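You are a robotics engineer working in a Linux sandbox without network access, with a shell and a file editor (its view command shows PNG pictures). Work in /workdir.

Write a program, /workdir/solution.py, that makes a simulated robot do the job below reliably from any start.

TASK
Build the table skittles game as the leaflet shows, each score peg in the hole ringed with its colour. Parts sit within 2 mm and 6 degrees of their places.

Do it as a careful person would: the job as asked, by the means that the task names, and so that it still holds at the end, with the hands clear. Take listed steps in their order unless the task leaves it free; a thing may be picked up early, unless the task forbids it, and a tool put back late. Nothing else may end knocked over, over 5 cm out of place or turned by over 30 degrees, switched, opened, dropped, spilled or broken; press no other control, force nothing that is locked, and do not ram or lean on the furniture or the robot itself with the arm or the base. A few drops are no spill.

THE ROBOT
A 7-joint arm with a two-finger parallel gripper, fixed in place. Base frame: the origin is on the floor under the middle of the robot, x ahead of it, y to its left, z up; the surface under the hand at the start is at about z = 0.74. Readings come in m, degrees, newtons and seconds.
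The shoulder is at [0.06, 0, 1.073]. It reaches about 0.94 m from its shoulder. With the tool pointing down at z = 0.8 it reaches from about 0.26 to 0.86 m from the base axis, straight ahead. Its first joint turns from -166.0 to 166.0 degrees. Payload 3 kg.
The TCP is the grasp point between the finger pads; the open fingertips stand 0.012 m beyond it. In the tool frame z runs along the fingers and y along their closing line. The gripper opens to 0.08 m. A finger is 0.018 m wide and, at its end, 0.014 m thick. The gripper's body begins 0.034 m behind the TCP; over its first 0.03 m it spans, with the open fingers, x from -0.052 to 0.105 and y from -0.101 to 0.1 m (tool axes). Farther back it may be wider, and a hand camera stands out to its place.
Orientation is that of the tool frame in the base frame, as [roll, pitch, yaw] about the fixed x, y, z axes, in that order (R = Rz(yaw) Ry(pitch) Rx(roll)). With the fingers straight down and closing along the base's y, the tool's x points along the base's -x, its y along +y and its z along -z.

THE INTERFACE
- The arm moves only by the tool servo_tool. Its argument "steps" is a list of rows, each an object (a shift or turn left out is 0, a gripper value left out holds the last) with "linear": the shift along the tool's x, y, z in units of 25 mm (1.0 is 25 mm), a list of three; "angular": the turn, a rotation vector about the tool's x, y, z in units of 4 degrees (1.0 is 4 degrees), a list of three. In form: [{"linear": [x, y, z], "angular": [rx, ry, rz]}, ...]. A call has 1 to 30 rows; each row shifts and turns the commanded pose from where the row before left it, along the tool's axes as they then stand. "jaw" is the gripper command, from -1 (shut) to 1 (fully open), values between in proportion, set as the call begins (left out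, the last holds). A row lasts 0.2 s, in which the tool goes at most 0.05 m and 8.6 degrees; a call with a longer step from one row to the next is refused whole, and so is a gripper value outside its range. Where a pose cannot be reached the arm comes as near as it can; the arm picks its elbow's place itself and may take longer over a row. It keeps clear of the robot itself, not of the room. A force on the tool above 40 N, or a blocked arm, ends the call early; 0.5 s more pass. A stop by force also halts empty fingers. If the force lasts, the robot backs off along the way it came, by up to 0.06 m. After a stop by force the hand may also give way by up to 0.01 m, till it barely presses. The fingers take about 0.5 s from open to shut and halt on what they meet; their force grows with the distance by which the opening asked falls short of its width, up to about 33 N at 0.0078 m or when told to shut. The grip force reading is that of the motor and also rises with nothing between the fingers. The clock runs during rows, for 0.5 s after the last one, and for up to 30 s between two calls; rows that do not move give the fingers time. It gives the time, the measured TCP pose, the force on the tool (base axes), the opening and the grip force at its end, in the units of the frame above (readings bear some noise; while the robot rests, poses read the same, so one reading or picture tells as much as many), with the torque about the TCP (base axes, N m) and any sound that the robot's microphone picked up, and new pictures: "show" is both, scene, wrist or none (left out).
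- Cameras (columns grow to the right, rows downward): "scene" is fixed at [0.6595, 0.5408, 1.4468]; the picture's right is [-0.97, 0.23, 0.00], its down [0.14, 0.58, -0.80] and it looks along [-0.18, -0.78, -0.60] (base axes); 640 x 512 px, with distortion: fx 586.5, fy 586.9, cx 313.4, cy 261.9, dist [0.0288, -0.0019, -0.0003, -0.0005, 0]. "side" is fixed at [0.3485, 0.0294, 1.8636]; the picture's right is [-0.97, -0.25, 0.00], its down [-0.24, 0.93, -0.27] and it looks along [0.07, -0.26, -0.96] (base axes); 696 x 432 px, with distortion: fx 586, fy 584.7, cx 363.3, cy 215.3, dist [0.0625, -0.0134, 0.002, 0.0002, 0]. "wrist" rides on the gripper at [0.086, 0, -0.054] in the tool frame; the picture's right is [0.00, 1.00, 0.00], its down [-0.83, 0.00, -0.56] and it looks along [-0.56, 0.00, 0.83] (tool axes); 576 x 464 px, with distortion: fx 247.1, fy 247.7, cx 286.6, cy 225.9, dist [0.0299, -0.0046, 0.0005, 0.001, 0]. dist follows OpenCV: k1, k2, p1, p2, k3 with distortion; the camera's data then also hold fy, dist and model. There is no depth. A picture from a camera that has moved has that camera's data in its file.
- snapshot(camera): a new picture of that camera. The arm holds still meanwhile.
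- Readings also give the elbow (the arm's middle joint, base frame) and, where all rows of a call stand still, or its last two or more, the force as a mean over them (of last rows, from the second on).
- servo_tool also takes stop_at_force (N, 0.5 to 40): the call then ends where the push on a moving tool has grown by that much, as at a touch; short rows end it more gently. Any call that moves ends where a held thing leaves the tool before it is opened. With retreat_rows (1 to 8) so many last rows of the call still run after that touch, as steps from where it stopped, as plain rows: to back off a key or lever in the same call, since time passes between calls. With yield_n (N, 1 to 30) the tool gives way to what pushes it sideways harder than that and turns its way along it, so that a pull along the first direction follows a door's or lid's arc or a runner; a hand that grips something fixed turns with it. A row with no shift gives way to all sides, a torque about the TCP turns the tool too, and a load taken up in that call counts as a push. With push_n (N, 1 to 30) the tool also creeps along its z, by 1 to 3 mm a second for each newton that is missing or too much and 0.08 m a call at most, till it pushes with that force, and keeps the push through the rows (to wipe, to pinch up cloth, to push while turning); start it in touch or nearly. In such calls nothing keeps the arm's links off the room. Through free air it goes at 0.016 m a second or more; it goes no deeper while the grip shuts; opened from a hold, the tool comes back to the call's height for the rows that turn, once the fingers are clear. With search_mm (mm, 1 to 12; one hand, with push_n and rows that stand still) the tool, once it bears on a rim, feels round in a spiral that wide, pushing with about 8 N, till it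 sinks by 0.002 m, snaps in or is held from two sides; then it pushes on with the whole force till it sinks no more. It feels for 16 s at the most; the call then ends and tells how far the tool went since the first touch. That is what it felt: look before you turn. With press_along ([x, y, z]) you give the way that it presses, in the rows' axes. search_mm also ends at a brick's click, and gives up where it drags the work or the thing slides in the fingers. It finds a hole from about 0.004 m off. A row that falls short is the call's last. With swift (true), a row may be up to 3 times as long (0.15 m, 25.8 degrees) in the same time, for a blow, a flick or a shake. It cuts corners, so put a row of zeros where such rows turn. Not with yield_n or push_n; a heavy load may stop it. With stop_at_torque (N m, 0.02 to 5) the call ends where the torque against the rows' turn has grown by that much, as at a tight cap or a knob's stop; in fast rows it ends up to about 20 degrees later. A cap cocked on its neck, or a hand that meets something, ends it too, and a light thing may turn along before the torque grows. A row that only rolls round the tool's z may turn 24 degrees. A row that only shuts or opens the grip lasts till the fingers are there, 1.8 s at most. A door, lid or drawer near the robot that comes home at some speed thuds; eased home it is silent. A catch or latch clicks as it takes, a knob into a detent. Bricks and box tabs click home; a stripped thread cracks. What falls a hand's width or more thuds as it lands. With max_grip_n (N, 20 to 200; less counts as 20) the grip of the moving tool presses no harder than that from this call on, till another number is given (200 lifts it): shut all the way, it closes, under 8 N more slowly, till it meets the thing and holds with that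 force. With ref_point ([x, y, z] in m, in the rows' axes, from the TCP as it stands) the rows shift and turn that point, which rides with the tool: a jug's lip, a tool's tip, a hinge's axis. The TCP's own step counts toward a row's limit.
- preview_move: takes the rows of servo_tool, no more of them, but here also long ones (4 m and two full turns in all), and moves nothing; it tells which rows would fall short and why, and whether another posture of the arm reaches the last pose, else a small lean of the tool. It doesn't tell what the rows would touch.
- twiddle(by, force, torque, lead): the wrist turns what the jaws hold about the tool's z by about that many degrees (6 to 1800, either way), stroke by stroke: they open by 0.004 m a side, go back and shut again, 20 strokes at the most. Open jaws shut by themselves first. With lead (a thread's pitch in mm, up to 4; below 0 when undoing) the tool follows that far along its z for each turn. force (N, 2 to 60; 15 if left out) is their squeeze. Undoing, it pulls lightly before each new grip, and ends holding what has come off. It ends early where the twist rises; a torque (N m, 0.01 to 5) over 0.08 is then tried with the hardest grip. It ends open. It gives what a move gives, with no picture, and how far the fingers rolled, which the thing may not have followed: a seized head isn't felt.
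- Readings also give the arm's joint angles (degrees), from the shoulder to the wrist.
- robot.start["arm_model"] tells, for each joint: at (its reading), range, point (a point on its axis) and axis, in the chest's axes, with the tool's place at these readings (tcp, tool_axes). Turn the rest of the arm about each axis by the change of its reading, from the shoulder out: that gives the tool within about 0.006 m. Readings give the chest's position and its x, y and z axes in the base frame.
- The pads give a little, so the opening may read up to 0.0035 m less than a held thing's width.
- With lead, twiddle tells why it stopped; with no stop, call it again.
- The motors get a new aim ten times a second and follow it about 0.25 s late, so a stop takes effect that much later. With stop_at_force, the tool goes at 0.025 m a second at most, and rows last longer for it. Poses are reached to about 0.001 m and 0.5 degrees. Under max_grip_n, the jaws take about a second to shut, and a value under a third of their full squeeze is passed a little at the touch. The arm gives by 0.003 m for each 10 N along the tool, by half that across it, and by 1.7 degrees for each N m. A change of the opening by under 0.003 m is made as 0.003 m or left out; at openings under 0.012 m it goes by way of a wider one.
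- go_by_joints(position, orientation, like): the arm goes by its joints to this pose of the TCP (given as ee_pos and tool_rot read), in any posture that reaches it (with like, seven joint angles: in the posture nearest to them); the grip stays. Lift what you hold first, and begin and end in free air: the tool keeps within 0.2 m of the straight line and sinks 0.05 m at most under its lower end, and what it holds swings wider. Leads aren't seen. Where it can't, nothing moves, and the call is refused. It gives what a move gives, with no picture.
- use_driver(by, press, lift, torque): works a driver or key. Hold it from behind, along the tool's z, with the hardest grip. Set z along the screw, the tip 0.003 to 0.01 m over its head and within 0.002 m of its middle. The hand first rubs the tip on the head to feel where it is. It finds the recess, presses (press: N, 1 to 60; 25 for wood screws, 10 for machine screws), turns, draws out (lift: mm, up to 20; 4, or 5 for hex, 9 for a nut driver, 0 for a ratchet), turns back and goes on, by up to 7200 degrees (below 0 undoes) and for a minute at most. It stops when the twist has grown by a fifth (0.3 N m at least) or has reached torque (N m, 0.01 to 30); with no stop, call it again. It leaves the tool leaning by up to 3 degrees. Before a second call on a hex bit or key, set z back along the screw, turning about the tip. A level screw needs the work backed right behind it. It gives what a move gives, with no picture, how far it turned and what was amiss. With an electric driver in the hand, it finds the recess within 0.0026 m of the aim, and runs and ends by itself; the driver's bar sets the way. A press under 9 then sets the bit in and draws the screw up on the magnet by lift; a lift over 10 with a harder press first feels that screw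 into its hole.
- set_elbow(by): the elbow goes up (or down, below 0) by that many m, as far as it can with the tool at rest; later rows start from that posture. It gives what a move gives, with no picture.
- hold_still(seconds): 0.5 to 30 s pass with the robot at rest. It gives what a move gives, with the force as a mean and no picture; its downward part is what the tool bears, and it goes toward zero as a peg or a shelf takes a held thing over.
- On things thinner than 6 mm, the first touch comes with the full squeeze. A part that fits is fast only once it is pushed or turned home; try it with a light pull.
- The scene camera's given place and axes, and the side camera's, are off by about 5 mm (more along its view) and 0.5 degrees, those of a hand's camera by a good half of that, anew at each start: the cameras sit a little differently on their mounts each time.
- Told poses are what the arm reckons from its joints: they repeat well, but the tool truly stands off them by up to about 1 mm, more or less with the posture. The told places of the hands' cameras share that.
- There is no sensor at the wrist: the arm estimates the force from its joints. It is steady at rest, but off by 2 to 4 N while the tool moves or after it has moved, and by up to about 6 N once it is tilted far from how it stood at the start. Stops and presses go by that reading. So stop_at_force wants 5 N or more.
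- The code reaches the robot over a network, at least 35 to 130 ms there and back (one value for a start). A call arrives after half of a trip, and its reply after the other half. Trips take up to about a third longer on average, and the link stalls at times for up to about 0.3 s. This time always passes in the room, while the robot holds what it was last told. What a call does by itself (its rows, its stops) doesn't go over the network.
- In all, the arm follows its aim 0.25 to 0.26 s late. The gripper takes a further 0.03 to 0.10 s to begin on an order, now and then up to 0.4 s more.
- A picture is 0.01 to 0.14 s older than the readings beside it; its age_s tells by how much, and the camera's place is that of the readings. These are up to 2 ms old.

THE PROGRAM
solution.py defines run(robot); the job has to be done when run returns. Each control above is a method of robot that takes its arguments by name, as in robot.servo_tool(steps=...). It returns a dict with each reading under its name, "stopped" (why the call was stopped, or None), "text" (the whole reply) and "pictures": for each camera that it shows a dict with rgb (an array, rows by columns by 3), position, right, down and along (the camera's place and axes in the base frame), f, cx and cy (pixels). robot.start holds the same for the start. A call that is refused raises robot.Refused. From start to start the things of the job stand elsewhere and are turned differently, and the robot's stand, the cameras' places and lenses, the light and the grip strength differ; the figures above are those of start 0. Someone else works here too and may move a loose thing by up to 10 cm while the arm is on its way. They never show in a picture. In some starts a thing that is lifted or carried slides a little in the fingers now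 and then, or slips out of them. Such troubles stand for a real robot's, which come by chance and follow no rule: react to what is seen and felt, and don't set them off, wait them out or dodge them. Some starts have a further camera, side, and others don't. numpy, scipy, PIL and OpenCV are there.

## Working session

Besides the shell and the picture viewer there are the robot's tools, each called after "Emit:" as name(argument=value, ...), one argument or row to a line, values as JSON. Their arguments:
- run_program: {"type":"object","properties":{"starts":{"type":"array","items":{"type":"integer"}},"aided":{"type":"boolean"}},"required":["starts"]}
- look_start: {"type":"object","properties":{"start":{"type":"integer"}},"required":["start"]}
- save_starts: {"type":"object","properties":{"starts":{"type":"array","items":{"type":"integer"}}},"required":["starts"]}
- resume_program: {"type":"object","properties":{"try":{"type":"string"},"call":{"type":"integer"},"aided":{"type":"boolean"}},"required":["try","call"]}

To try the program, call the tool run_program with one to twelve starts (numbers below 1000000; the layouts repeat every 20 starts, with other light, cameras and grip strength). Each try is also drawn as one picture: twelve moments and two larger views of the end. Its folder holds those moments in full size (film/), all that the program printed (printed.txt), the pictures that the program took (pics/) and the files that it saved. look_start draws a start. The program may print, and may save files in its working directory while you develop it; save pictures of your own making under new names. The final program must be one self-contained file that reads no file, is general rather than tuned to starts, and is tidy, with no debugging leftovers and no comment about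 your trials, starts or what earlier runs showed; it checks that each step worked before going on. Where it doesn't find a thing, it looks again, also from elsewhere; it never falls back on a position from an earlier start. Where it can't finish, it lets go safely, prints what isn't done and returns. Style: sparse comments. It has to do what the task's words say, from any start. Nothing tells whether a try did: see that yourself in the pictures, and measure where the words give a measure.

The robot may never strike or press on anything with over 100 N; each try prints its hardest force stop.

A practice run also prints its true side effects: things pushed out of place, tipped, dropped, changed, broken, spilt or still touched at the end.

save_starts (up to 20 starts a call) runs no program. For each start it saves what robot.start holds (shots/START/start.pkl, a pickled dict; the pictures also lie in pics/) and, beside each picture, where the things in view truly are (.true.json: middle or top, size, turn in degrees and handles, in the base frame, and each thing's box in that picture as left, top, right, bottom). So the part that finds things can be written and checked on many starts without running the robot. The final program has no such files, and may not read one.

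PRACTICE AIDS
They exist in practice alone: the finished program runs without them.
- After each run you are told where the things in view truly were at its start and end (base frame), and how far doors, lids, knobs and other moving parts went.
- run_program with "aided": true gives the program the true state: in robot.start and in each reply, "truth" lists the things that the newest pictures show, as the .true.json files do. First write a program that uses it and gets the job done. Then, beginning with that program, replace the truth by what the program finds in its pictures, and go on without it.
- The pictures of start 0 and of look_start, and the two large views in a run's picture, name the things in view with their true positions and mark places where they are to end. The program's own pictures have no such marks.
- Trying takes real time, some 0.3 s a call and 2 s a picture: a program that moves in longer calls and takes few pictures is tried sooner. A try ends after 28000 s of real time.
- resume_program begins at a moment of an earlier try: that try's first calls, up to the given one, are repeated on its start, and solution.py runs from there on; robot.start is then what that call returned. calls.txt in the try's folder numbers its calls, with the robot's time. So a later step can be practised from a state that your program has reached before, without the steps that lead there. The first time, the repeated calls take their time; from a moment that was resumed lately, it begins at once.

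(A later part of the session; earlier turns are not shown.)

View /workdir/runs/039_start95/film.png

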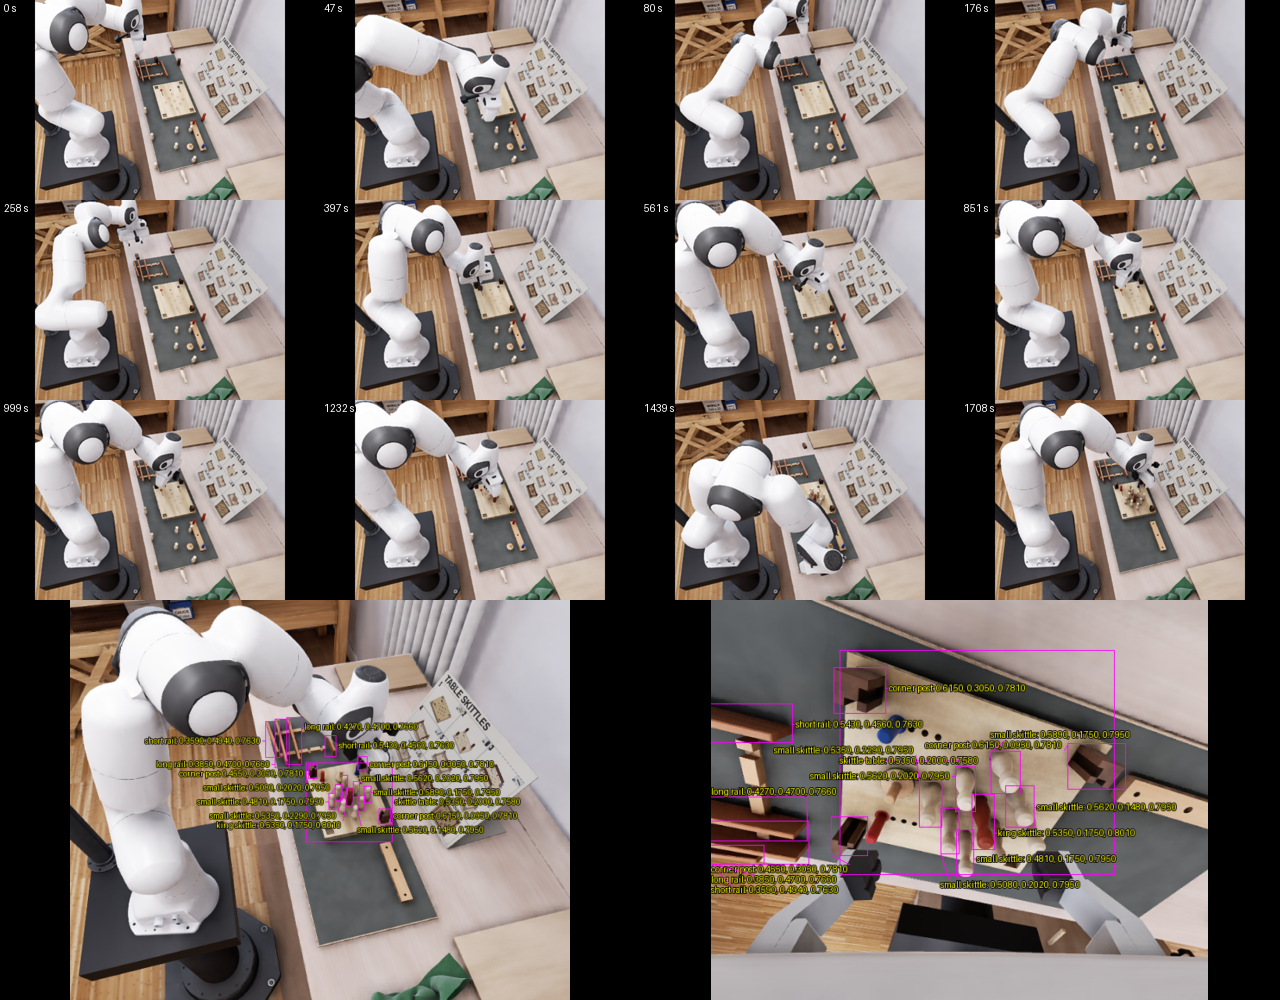

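```bash
cd /workdir; cat runs/039_start95/pics/052_wrist.json 2>/dev/null | head -30; cat > /tmp/p1.py <<'E'
import glob,json,numpy as np,cv2,sys
d='/workdir/runs/039_start95/pics/'
P=np.array([.635,.67,.751]);ims=[]
for f in sorted(glob.glob(d+'*_wrist.json')):
    j=json.load(open(f));c=np.array(j['position']);R=np.c_[j['right'],j['down'],j['along']]
    q=(P-c)@R
    if q[2]<0.03:continue
    u,v=q[0]/q[2]*j['f']+j['cx'],q[1]/q[2]*j['f']+j['cy']
    if 30<u<546 and 30<v<420 and np.linalg.norm(P-c)<.36:
        im=cv2.imread(f.replace('.json','.png'))
        for p,col in (([.654,.639,.751],(0,255,0)),([.611,.704,.751],(255,0,0))):
            q=(np.array(p)-c)@R;cv2.circle(im,(int(q[0]/q[2]*j['f']+j['cx']),int(q[1]/q[2]*j['f']+j['cy'])),4,col,-1)
        cv2.putText(im,f.split('/')[-1][:3],(5,30),0,1,(0,255,255),2);ims.append(cv2.resize(im,None,fx=.66,fy=.66))
print(len(ims))
ims=ims[:20]
while len(ims)%5: ims.append(ims[0]*0)
cv2.imwrite('/workdir/v/s95.png',np.vstack([np.hstack(ims[i:i+5]) for i in range(0,len(ims),5)]))
E
python3 /tmp/p1.py; cat dev/src/f_plan.py
```

```text
{"position": [0.5072, 0.0282, 1.0055], "right": [0.0096, 1.0, 0.0004], "down": [0.9071, -0.0089, 0.4207], "along": [0.4207, -0.0037, -0.9072], "f": 247.1, "cx": 286.6, "cy": 225.9, "fy": 247.7, "dist": [0.0299, -0.0046, 0.0005, 0.001, 0], "model": "radial", "age_s": 0.041}49

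# ---------------------------------------------------------------- planning

# A grip is the tool's pose in the part's frame. A stance is where the tool takes or leaves a part.
Grip = namedtuple("Grip", "pose width pitch cost")
Stance = namedtuple("Stance", "cost part_pose tool opening")
Move = namedtuple("Move", "cost part grip start targets seat")


def hand_gap(points, opening):
    """How far points, given in the tool frame, are from the hand."""
    boxes = hand_boxes(opening)
    x, y, z = abs(points[:, 0]), abs(points[:, 1]), points[:, 2]
    groups = ((x < 21) & (y < opening / 2 + 37) & (z > -44) & (z < 22), boxes[:6]), \
             ((x < 118) & (y < 112) & (z < -24), boxes[6:])
    return min(box_distance(points[near, None], b[:, 0], b[:, 1]).min(initial=10) for near, b in groups)


def hand_points(opening):
    return np.vstack([box_edges(low, high, 30) for low, high in hand_boxes(opening)])


def hand_corners(opening):
    return np.vstack([corners(*box) for box in hand_boxes(opening)])


def is_aloft(points):
    return (points[..., 2] - over(points, *MAT) * MAT_TOP).min(-1) > 0.6


def with_shadow(points):
    """The points and what lies below them, which a hand coming straight down cannot reach."""
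    points = np.vstack([points] + [points[k::2] - Z * d for k, d in enumerate((9, 20))])
    return points[points[:, 2] > 0]


def list_grips(name):
    """The ways to hold a kind of part. At pitch 0 the hand is straight above it as it stands."""
    shape = KINDS[name].shape
    pitches = (0, 12, 25, 35, 45, 55, 65, 78, 90, 112, 124, 135)
    # Each way gives a point, the closing line, the width, the approach at pitch 0, the side to
    # which the hand tips, how far the pads may sit toward that side, and a cost.
    if name.endswith("rail"):
        along = [(0, 0), (25, 1.5), (shape.high[0] - 35, 2), (shape.high[0] - 16, 2.5)]
        ways = [((x, 0, z), Y, 8, -Z, X, [0], cost + abs(z - 21) / 7) for x, cost in along for z in (21, 15)]
        ways += [((x, y, 14), Z, 28, -Y, X, [0], cost + y / 2) for x, cost in along for y in (8.7, 10.5, 11.8, 13)]
    elif name == "post":
        ways = [((0, 0, z), np.cross(side, Z), 22, -Z, side, (0, 3, 5.5), abs(z - 36) / 8)
                for z in (36, 44, 26, 12) for side in (X, Y, -X, -Y)]
    else:
        head = 0.905 * shape.height - 1.9
        places = {TOP: [(45, 10, 0), (50, 10, 1.5), (41, 10, 1.5), (20.6, 34, 5)],
                  PEG: [(46, 12, 0), (52.5, 12, 1), (32, 12, 3)]}
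        places = places.get(shape, [(head, 15, 0), (0.33 * shape.height, 20, 4)])
        ways = [((0, 0, z), X, width, -Z, Y, (0, 3, 5.5, 8, 9.5), cost) for z, width, cost in places]
    grips = []
    for (point, closing, width, down, side, offsets, cost), pitch in itertools.product(ways, pitches):
        approach = down * np.cos(np.radians(pitch)) - side * np.sin(np.radians(pitch))
        for offset, sign in itertools.product(offsets if pitch > 30 else [0], (1, -1)):
            G = frame_of(point + side * offset, approach, closing * sign)
            known = any(np.allclose(G, grip.pose) for grip in grips if grip.pitch == 0)
            if not known and hand_gap(apply(inv(G), shape.skin), width + 6) > 2.4:
                grips.append(Grip(G, width, pitch, cost + offset / 3))
    # A short part that lies along a wall can still be taken end to end.
    if not name.endswith("rail"):
        grips += [Grip(spin(Z, turn) @ frame_of((rise, 0, shape.height / 2), -X, Z * sign), shape.height, 180, 12)
                  for turn in range(0, 1 if shape.round else 360, 15) for rise in (4, 8) for sign in (1, -1)]
    return grips


GRIPS = {name: list_grips(name) for name in KINDS}


def next_rests(part):
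    """Ways to set a part down, with their costs: nearer to standing, or else as it lies now."""
    if part.name.endswith("rail"):
        on_end, flat, on_edge = [spin(Y, 90)], [spin(X, 90)], [np.eye(4)]
        return [[(10, on_edge)], [(10, on_end), (22, flat)], [(22, on_edge)]][abs(part.pose[2, :3]).argmax()]
    lying = [spin(X, part.rests[1]) @ spin(Z, t) for t in ((0,) if part.shape.round else (0, 90, 180, 270))]
    if part.shape in (PEG, TOP):
        return [(22, lying)]
    return [(10 if part.tilt > 30 else 22, [np.eye(4)]), (10 if part.tilt > 130 else 28, lying)]


class Bench:
    """What stands where."""

    def __init__(self):
        self.board, self.leaflet, self.seats, self.parts = np.eye(4), None, [], []
        self.tried = []  # the tool poses at which the hand has gone for a part
        self.blanks = []  # the places where a close look has not shown the part thought to be there

    def leaflet_box(self):
        if self.leaflet is None:
            return shift(-50, 150) @ LEAFLET_LEAN, np.array([-300, 0, 0]), np.array([300, 150, 305])
        return self.leaflet, np.subtract(LEAFLET[0], 8), np.add(LEAFLET[1], 8)

    def fixtures(self):
        return [(np.eye(4), *box) for box in (HOLDER, *RACK, *SIDE_BOARDS, CLOTH)] + [
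            (self.board, BOARD.low, BOARD.high), self.leaflet_box()]

    def loose(self):
        return [part for part in self.parts if part.seat is None]

    def missing(self):
        """How many parts of each kind have no known place."""
        return Counter({name: kind.count for name, kind in KINDS.items()}) - Counter(p.name for p in self.parts)

    def seat_pose(self, seat):
        return self.board @ self.seats[seat].pose

    def move_board(self, T):
        self.board = T
        for part in self.parts:
            if part.seat is not None:
                part.pose = self.seat_pose(part.seat)

    def is_on_board(self, part):
        return over(apply(inv(self.board), part.skin), BOARD.low, BOARD.high).any()

    def strays(self):
        """The loose parts that lie on the board, the uppermost first."""
        return sorted(filter(self.is_on_board, self.loose()), key=lambda p: -p.middle[2])

    def standing_near(self, part, gap=35):
        """The seated skittles, pegs and top near this part."""
        return [p for p in self.parts if p.seat is not None and p.shape.round and p is not part and p.gap(part) < gap]

    def air_is_clear(self, poses, held=None, hold=None):
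        """Whether the hand, with what it holds, passes over all parts and by the leaflet."""
        points = hand_points(80)
        if held:
            points = np.vstack([points, apply(hold, held.shape.skin[::5])])
        points = np.vstack([apply(T, points) for T in poses])
        top = max([75] + [p.skin[:, 2].max() for p in self.parts if p is not held])
        T, low, high = self.leaflet_box()
        return points[:, 2].min() > top + 14 and box_distance(apply(inv(T), points), low, high).min() > 8


class Planner:
    """Finds how to move one part with the others where they are. The hand comes and goes straight down and up."""

    def __init__(self, arm, bench, part):
        self.arm, self.bench, self.part = arm, bench, part
        self.boxes = [(inv(T), low, high) for T, low, high in bench.fixtures()]
        others = [p for p in bench.parts if p is not part]
        self.things = np.vstack([with_shadow(p.skin) for p in others] + [
            apply(T, box_edges(low, high, 4)) for T, low, high in bench.fixtures()])
        self.points = np.vstack([self.things, box_edges(MAT[0], np.subtract(MAT[1], Z * 1.5), 4)])
        self.nearby = self.points[norm(self.points - part.middle, axis=1) < np.ptp(part.shape.skin, axis=0).max()]
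        self.tree = cKDTree(self.things)
        self.loose = [(p.middle[2], with_shadow(p.skin)) for p in others if p.seat is None]

    def is_covered(self, T, level=0):
        """Whether another loose part, its middle above level, lies in or over the part at this pose."""
        return any(z > level and self.part.shape.depth(apply(inv(T), points)).max() > 1.5 for z, points in self.loose)

    def reach_costs(self, tools, width):
        """How awkward each tool pose is for the arm; infinite if out of reach or in the table."""
        costs = np.full(len(tools), np.inf)
        lean = np.degrees(np.arccos(np.clip(-tools[:, 2, 2], -1, 1)))
        keep = np.flatnonzero((lean < 62) & (abs(tools[:, 2, 1]) < 0.37))
        points = hand_corners(width + 6) @ tools[keep, :3, :3].transpose(0, 2, 1) + tools[keep, None, :3, 3]
        keep = keep[is_aloft(points)]
        if not len(keep):
            return costs
        raised, chain = tools[keep], self.arm.chain
        raised[:, 2, 3] = np.maximum(raised[:, 2, 3] + 50, 160)
        q, reached = self.arm.solve(np.vstack([tools[keep], raised]))
        strain = (ramp(np.maximum(chain.low - q, q - chain.high), -15, 0) ** 2).sum(1) * 1.5
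        strain += 3 * ramp(abs(q[:, 4]), 60, 110) + 2 * ramp(-q[:, 5], -25, -5)
        strain = np.where(reached, strain, np.inf).reshape(2, -1).sum(0)
        _, _, axes, joints = chain.forward(q[:len(keep)])
        forearm = np.stack([joints[:, 5] + (joints[:, 3] - joints[:, 5]) * along + axes[:, 5] * aside
                            for along in (0, 0.25) for aside in (-70, 0, 70)], 1)
        forearm = apply(inv(self.arm.frame), forearm)
        room = np.minimum(self.tree.query(forearm, distance_upper_bound=100)[0], forearm[..., 2] - MAT_TOP)
        room = np.minimum(room, box_distance(apply(self.boxes[-1][0], forearm), *self.boxes[-1][1:])).min(1)
        costs[keep] = np.where(room > 62, strain + 4 * ramp(-room, -90, -62) + 1.5 * (lean[keep] / 30) ** 2, np.inf)
        return costs

    def stance(self, cost, part_pose, tool, width):
        """The stance with the opening that leaves the fingers most room, or None if there is too little."""
        points = apply(inv(tool), self.points[(abs(self.points[:, :2] - tool[:2, 3]) < 230).all(1)])
        if (box_distance(points, (-9, -width / 2, -34), (9, width / 2, 11)) < 0).any():
            return None
        points = np.vstack([points, apply(inv(tool), with_shadow(apply(part_pose, self.part.shape.skin)))])
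        best = 1.5, None
        for margin in (7, 4.5, 3):
            opening = width + 2 * margin
            hand = apply(tool, hand_corners(opening))
            if margin > best[0] and opening <= 80 and is_aloft(hand):
                gaps = [box_distance(apply(T, hand), low, high).min() for T, low, high in self.boxes]
                gaps[-2] += 1
                best = max(best, (min(hand_gap(points, opening), margin, *gaps), opening), key=lambda b: b[0])
        gap, opening = best
        return opening and Stance(cost + 12 / (gap - 0.8) - 1.9, part_pose, tool, opening)

    def stances(self, options, bound):
        """Yields the stances for (cost, part pose, tool pose, width) options while they may be under bound()."""
        costs, _, tools, widths = zip(*options)
        costs = self.reach_costs(np.array(tools), min(widths)) + costs
        for k in np.argsort(costs):
            if costs[k] >= bound():
                return
            stance = self.stance(costs[k], *options[k][1:])
            if stance and stance.cost < bound():
                yield k, stance

    def leave(self, hold, width, targets):
        """The best stance for leaving the part, held so, at one of the (cost, pose) targets."""
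        options = [(cost, T @ S, T @ S @ inv(hold), width) for cost, T in targets for S in self.part.shape.symmetries]
        best = Stance(np.inf, None, None, None)
        for _, best in self.stances(options, lambda: best.cost):
            pass
        return best

    def skews(self, tool, width):
        """Tool poses near this one from which the closing fingers swing the part square, with costs and widths."""
        for yaw in (-45, -30, -15, 0, 15, 30, 45):
            turn = about(tool[:3, 3], spin(Z, yaw))
            if not yaw or not (self.part.shape.depth(apply(inv(turn @ self.part.pose), self.nearby)) > 1).any():
                for roll in range(-27, 28, 9):
                    skewed = turn @ about(tool[:3, 3], spin(unit(np.cross(tool[:3, 1], Z)), roll)) @ tool
                    off = np.radians(np.hypot(yaw, roll))
                    yield off * 15, skewed, width / np.cos(off) + 20 * np.tan(off)

    def transfer(self, targets, pitch, askew=False):
        """The cheapest move of the part to one of the targets with a grip up to this pitch, or None."""
        part, best, ends = self.part, Move(np.inf, None, None, None, None, None), {}
        targets = [(cost, T) for cost, T in targets if not self.is_covered(T)]
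        if not targets or self.is_covered(part.pose, part.middle[2]):
            return None
        before = [T for T in self.bench.tried if part.shape.depth(apply(inv(part.pose), T[:3, 3])) > -10]
        ways, options = [], []
        for (n, grip), S in itertools.product(enumerate(GRIPS[part.name]), part.shape.symmetries):
            square = part.pose @ S @ grip.pose
            if grip.pitch > pitch or square[2, 2] > -0.45 or abs(square[2, 1]) > (0.75 if askew else 0.22):
                continue
            for cost, tool, width in self.skews(square, grip.width) if askew else [(0, square, grip.width)]:
                tried = sum(norm(tool[:3, :3] - T[:3, :3]) < 0.6 for T in before)
                ways.append(n)
                options.append((grip.cost + cost + 6 * tried, part.pose @ S, tool, width))
        if not options:
            return None
        least = min(cost for cost, _ in targets)
        for k, start in self.stances(options, lambda: best.cost - least - 1):
            n = ways[k]
            grip = GRIPS[part.name][n]
            if n not in ends:
                ends[n] = self.leave(inv(grip.pose), grip.width, targets)
            if start.cost + ends[n].cost < best.cost:
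                best = Move(start.cost + ends[n].cost, part, grip, start, targets, None)
                self.end = ends[n]  # DEV
        return best if best.part else None

    def drag(self):
        """A move that slides the part toward more room under the tips of the shut fingers, or None."""
        part, skin = self.part, self.part.skin
        boxes = [box for box in self.boxes + [(np.eye(4), *MAT)] if box[2][2] > skin[:, 2].min() + 2]
        others = [(inv(p.pose), p.shape) for p in self.bench.parts if p is not part]

        def room(way):
            return min([40] + [box_distance(apply(T, skin + way), low, high).min() for T, low, high in boxes] +
                       [-shape.depth(apply(T, skin + way)).max() for T, shape in others])

        def cost(way):
            far = norm((part.middle + way - self.arm.shoulder)[:2])
            return norm(way) / 8 + abs(far - 540) / 20 - room(way) + np.random.uniform(0, 8)

        top = skin[norm(skin - part.middle - Z * 40, axis=1).argmin()]
        top = np.r_[top[:2], skin[norm((skin - top)[:, :2], axis=1) < 12, 2].max()]
        tips = corners((-9.2, -14.3, 11.5), (9.2, 14.3, 11.5))
        along = heading(max(part.pose[:2, :3].T * np.ptp(part.shape.skin, axis=0)[:, None], key=norm))
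        tools = [hand_pose(top, along + yaw, bearing(self.arm.outward(top) - 90) * lean)
                 for lean in (0, 20, 35) for yaw in (0, 90, 180, 270)]
        tools = np.array(tools) @ shift(z=-11.5)
        tools[:, 2, 3] += [top[2] - apply(T, tips)[:, 2].min() for T in tools]
        for way in sorted((bearing(t) * s for t in range(0, 360, 20) for s in (25, 45, 70)), key=cost):
            steps = [way * share for share in (0, 0.25, 0.5, 0.75, 1)]
            if not over(skin + way, *WORKPLACE).all() or min(map(room, steps)) < min(room(0), 2) - 1.5:
                continue
            costs = self.reach_costs(tools, -6) + self.reach_costs(pose(way) @ tools, -6)
            for k in np.argsort(costs)[:np.isfinite(costs).sum()]:
                stances = [self.stance(0, pose(d) @ part.pose, pose(d + Z * 3) @ tools[k], -6) for d in steps]
                if all(stances):
                    return Move(0, part, None, stances[0], [(0, pose(way) @ part.pose)], None)
        return None

    def way_inward(self, tool, hold, width):
        """Low tool poses that bring the held part away from the table's near edge, as far as there is room."""
        def is_free(T):
            skin = apply(T @ hold, self.part.shape.skin)
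            return self.tree.query(skin)[0].min() > 10 and hand_gap(apply(inv(T), self.things), width) > 8

        best, wanted = (0, []), INWARD - apply(tool @ hold, self.part.shape.skin)[:, 1].min()
        for lift, direction in itertools.product((16, 28, 42), (90, 65, 115, 40, 140)):
            lifted, step = shift(z=lift) @ tool, bearing(direction) * 10
            way = [pose(step * k) @ lifted for k in range(1, 14) if step[1] * k < wanted]
            way = list(itertools.takewhile(is_free, way))
            worth = len(way) * (step[1] - 2) - lift / 2
            if worth > best[0] and self.arm.solve(way)[1].all():
                best = worth, self.arm.line(tool, lifted, 25) + self.arm.line(lifted, way[-1], 25)
        return best[1]

    def regrip_cost(self, T):
        """How hard it is to take the part up again from the pose T and bring it nearer to standing."""
        tilt = Part(self.part.name, T).tilt
        low, high = (0, 0) if tilt < 10 else (0, 25) if tilt < 60 else (35, 45)
        options = [(grip.cost, T @ S, T @ S @ grip.pose, grip.width) for grip in GRIPS[self.part.name]
                   if low <= grip.pitch <= high for S in self.part.shape.symmetries[::1 + self.part.shape.round]]
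        return next(self.stances(options, lambda: 25), (0, Stance(25, None, None, None)))[1].cost

    def bare_spot(self):
        """A nearby place on the mat with nothing around it."""
        x, y = np.meshgrid(np.arange(-350, 351, 20), np.arange(-135, 76, 15))
        places = np.c_[x.ravel(), y.ravel(), np.full(x.size, MAT_TOP)]
        places = places[~over(apply(inv(self.bench.board), places), BOARD.low, BOARD.high)]
        room = np.minimum(self.tree.query(places)[0], 60)
        effort = norm(places - self.arm.tool[:3, 3], axis=1) / 25 + 20 * ramp(-places[:, 1], 30, 135)
        return places[np.argmax(room - effort)]

    def free_places(self, turns):
        """Roomy places within easy reach to set the part down turned so, as (cost, pose)."""
        shape, low = self.part.shape, np.array([-600, -260])
        free = np.ones((600, 300), np.uint8)
        cells = ((self.things[self.things[:, 2] < 130, :2] - low) / 2).astype(int)
        free[tuple(np.clip(cells, 0, (599, 299)).T)] = 0
        room = ndimage.distance_transform_edt(free) * 2
        x, y = np.meshgrid(np.arange(-460, 461, 20), np.arange(-170, 131, 15))
        places = np.c_[x.ravel(), y.ravel(), np.zeros(x.size)]
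        for board in (self.bench.board, np.eye(4)):
            places = places[~over(apply(inv(board), places), BOARD.low - 15, BOARD.high + 15)]
        effort = abs(norm((places - self.arm.shoulder)[:, :2], axis=1) - 540) / 60
        effort += norm(places - self.part.middle, axis=1) / 250 + 7 * ramp(-places[:, 1], 60, 170)
        targets = []
        for turn in turns:
            plain = shape.round and turn[2, 2] > 0.99
            for yaw in range(0, 1 if plain else 180 if self.part.name.endswith("rail") else 360, 30):
                T = resting(shape, 0, 0, 0, spin(Z, yaw) @ turn)
                skin = apply(T, shape.skin[::7])
                cells = ((places[:, None, :2] + skin[:, :2] - low) / 2).astype(int)
                gap = room[tuple(np.clip(cells, 0, (599, 299)).transpose(2, 0, 1))].min(1)
                footing = places[:, None] + (skin + unit(skin * [1, 1, 0]) * 8)
                on_mat = over(footing, *MAT)
                costs = effort + 150 / np.maximum(gap - 8, 1) + 1.5 * ~on_mat[:, 0]
                costs[(gap < 14) | (on_mat.any(1) != on_mat.all(1)) | (footing[..., 1].min(1) < -205)] = np.inf
                for _ in range(12 if plain else 5 // len(turns) + 1):
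                    k = costs.argmin()
                    if costs[k] < 30:
                        target = pose(places[k] + Z * MAT_TOP * on_mat[k, 0]) @ T
                        targets.append((costs[k] + self.regrip_cost(target), target))
                    costs[norm(places - places[k], axis=1) < 70] = np.inf
        return targets


def best_move(arm, bench, parts, seat=None):
    """The cheapest move of one of these parts, to the seat if it fits there or else to a free place."""
    ways = []
    for part in parts:
        planner = Planner(arm, bench, part)
        ways += [(extra + 30 * askew, planner, turns, None, 180, askew) for extra, turns in next_rests(part)
                 for askew in range(1 if bench.standing_near(part) else 2)]
        if seat and part.name == seat.name and part.seat is None:
            steep = 8 if part.shape in (PEG, TOP) else 25
            ways += [(extra, planner, None, seat, pitch, False) for extra, pitch in ((0, 0), (4, 25), (steep, 90))]
        if part.shape is PEG and part.tilt > 30:
            # A peg cannot stand on the mat, but it can in the top's hole while it is taken anew.
            ways.append((10, planner, None, Seat(part.name, shift(*TOP_HOLE, 17), 10), 90, False))
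    best, least = None, np.inf
    for extra, planner, turns, goal, pitch, askew in sorted(ways, key=lambda way: way[0]):
        if extra >= least:
            break
        targets = [(0, bench.board @ goal.pose)] if goal else planner.free_places(turns)
        move = planner.transfer(targets, pitch, askew)
        if move and extra + move.cost < least:
            best, least = move._replace(seat=goal), extra + move.cost
            best_move.end = planner.end  # DEV
    return best


def is_in_reach(arm, bench, seat):
    """Whether the hand can come down to this seat with the board where it lies."""
    part = Part(bench.seats[seat].name, bench.seat_pose(seat))
    planner = Planner(arm, bench, part)
    return any(planner.leave(inv(grip.pose), grip.width, [(0, part.pose)]).tool is not None
               for grip in GRIPS[part.name] if grip.pitch <= 12)


def board_move(arm, bench):
    """A move that draws the board toward the middle of the mat by one of its posts or rails, or None."""
    offset, ways = bench.board[:3, 3], []
    for handle in bench.parts:
        if handle.seat is not None and not handle.shape.round:
            # Drawn along a line through its middle, the board does not turn.
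            line = unit((handle.middle - offset) * [1, 1, 0])
            ways += [(handle, -line * (line @ offset) * share) for share in (1, 0.5)]
    things = np.vstack([p.skin for p in bench.loose()] + [box_edges(*box, 4) for box in (HOLDER, *RACK)])
    for handle, way in sorted(ways, key=lambda w: -norm(w[1])):
        if norm(way) > 5 and not over(apply(inv(bench.board), things - way), BOARD.low - 3, BOARD.high + 3).any():
            move = Planner(arm, bench, handle).transfer([(0, pose(way) @ handle.pose)], 25)
            if move:
                return move
    return None


def blockers(arm, bench, stray):
    """The seated parts that have to go before a part which has fallen among them can be taken."""
    standing, cleared = bench.standing_near(stray, np.inf), copy(bench)
    cleared.parts = [p for p in bench.parts if p not in standing]
    move = best_move(arm, cleared, [stray]) if standing else None
    return [p for p in standing if move and hand_gap(apply(inv(move.start.tool), with_shadow(p.skin)),
                                                     move.start.opening) < 3] or bench.standing_near(stray)
```

View /workdir/v/s95.png

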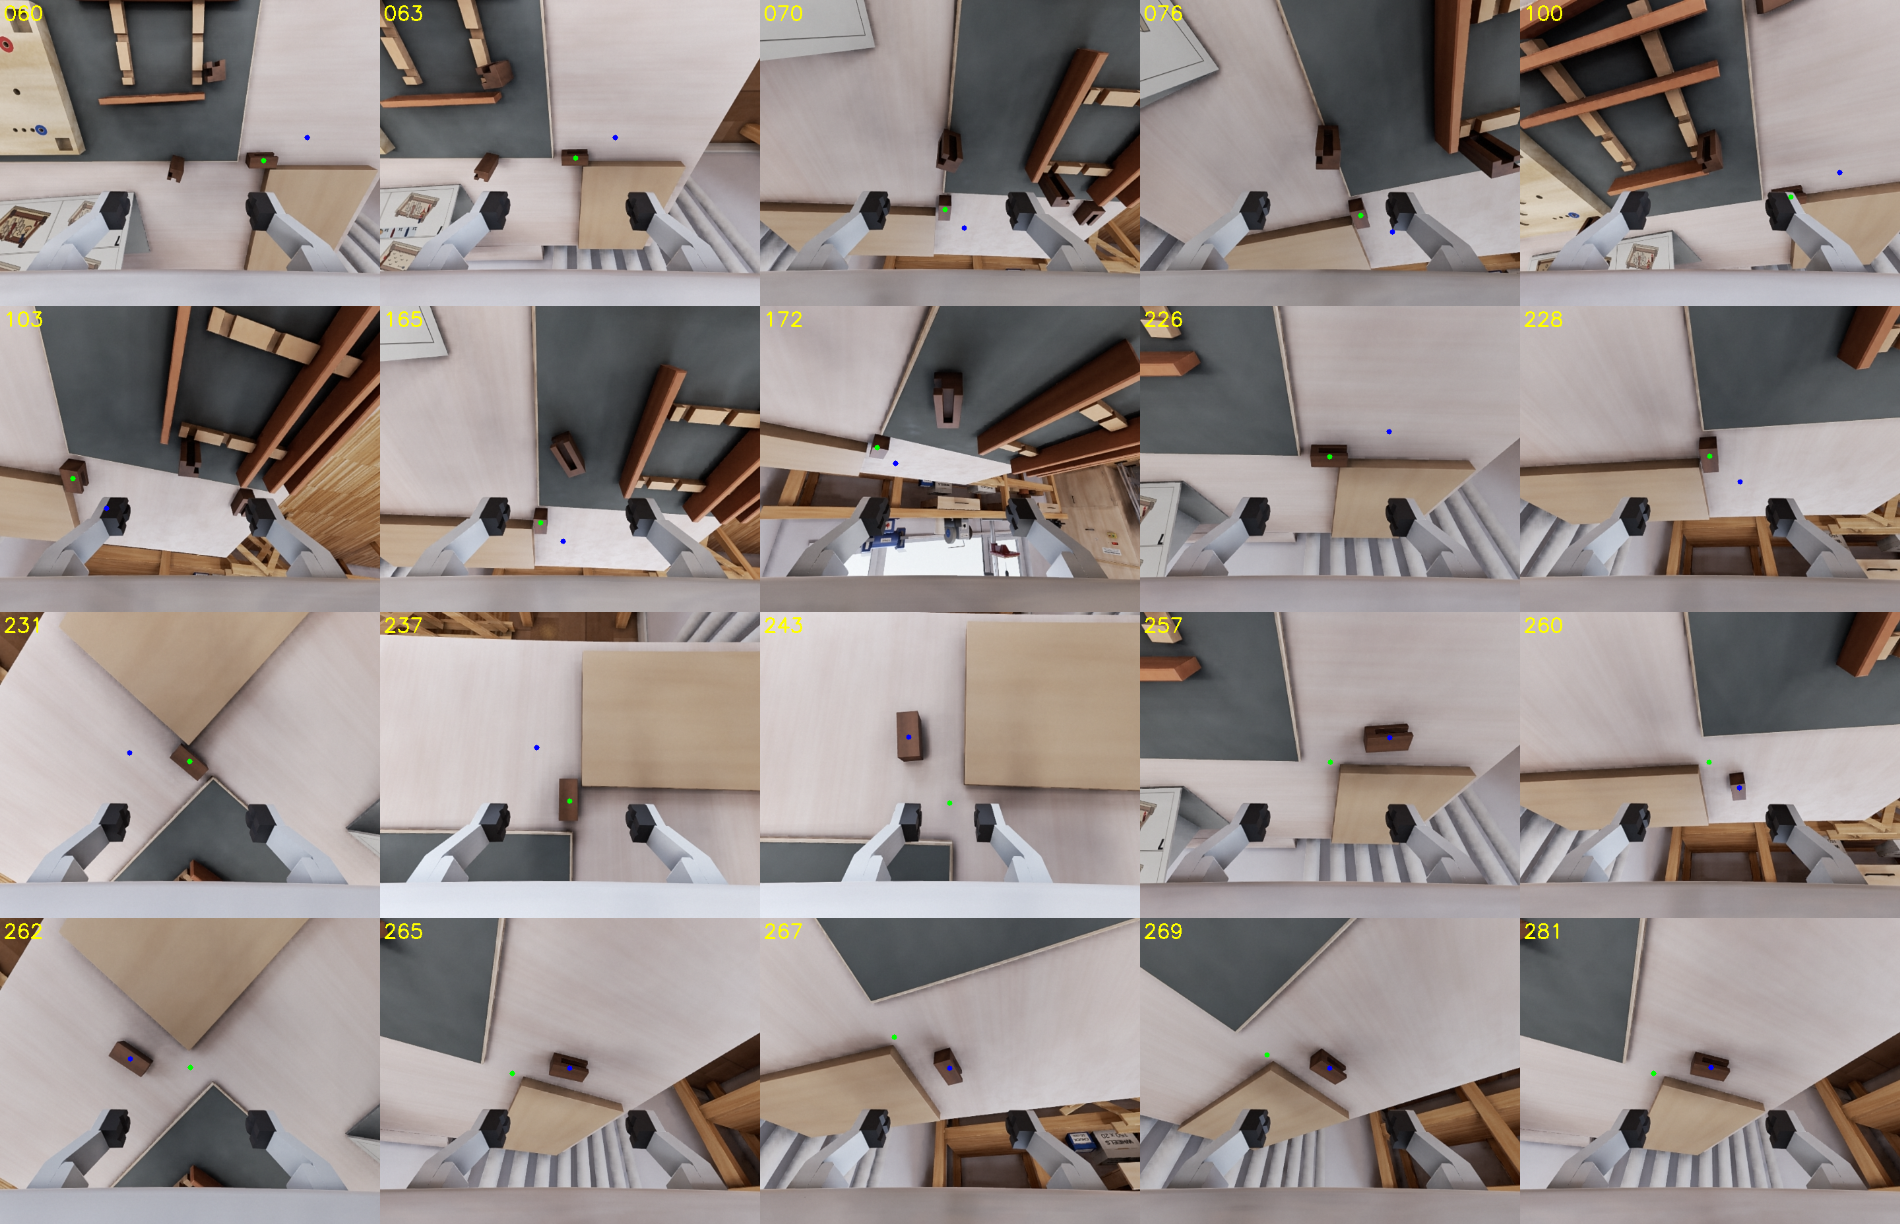

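```bash
cd /workdir; cat > dev/endsheet.py <<'E'
import glob,json,numpy as np,cv2,sys
ims=[]
for run in sys.argv[1:]:
    fs=sorted(glob.glob(f'/workdir/runs/{run}/pics/*_wrist.png'),key=lambda f:int(f.split('/')[-1].split('_')[0]))
    for f in (fs[-3],fs[-1]):
        im=cv2.imread(f);h,w=im.shape[:2]
        im=cv2.resize(im[20:h-130,w//2-170:w//2+170],(476,440),interpolation=cv2.INTER_CUBIC)
        cv2.putText(im,run[4:],(5,25),0,.8,(0,255,255),2);ims.append(im)
while len(ims)%4: ims.append(ims[0]*0)
for k in range(0,len(ims),12):
    s=ims[k:k+12]
    cv2.imwrite(f'/workdir/v/end{k//12}.png',np.vstack([np.hstack(s[i:i+4]) for i in range(0,len(s),4)]))
E
python3 dev/endsheet.py 039_start{83,84,85,87,88,89,90,91,92,93,94}
```

```text
(no output)
```

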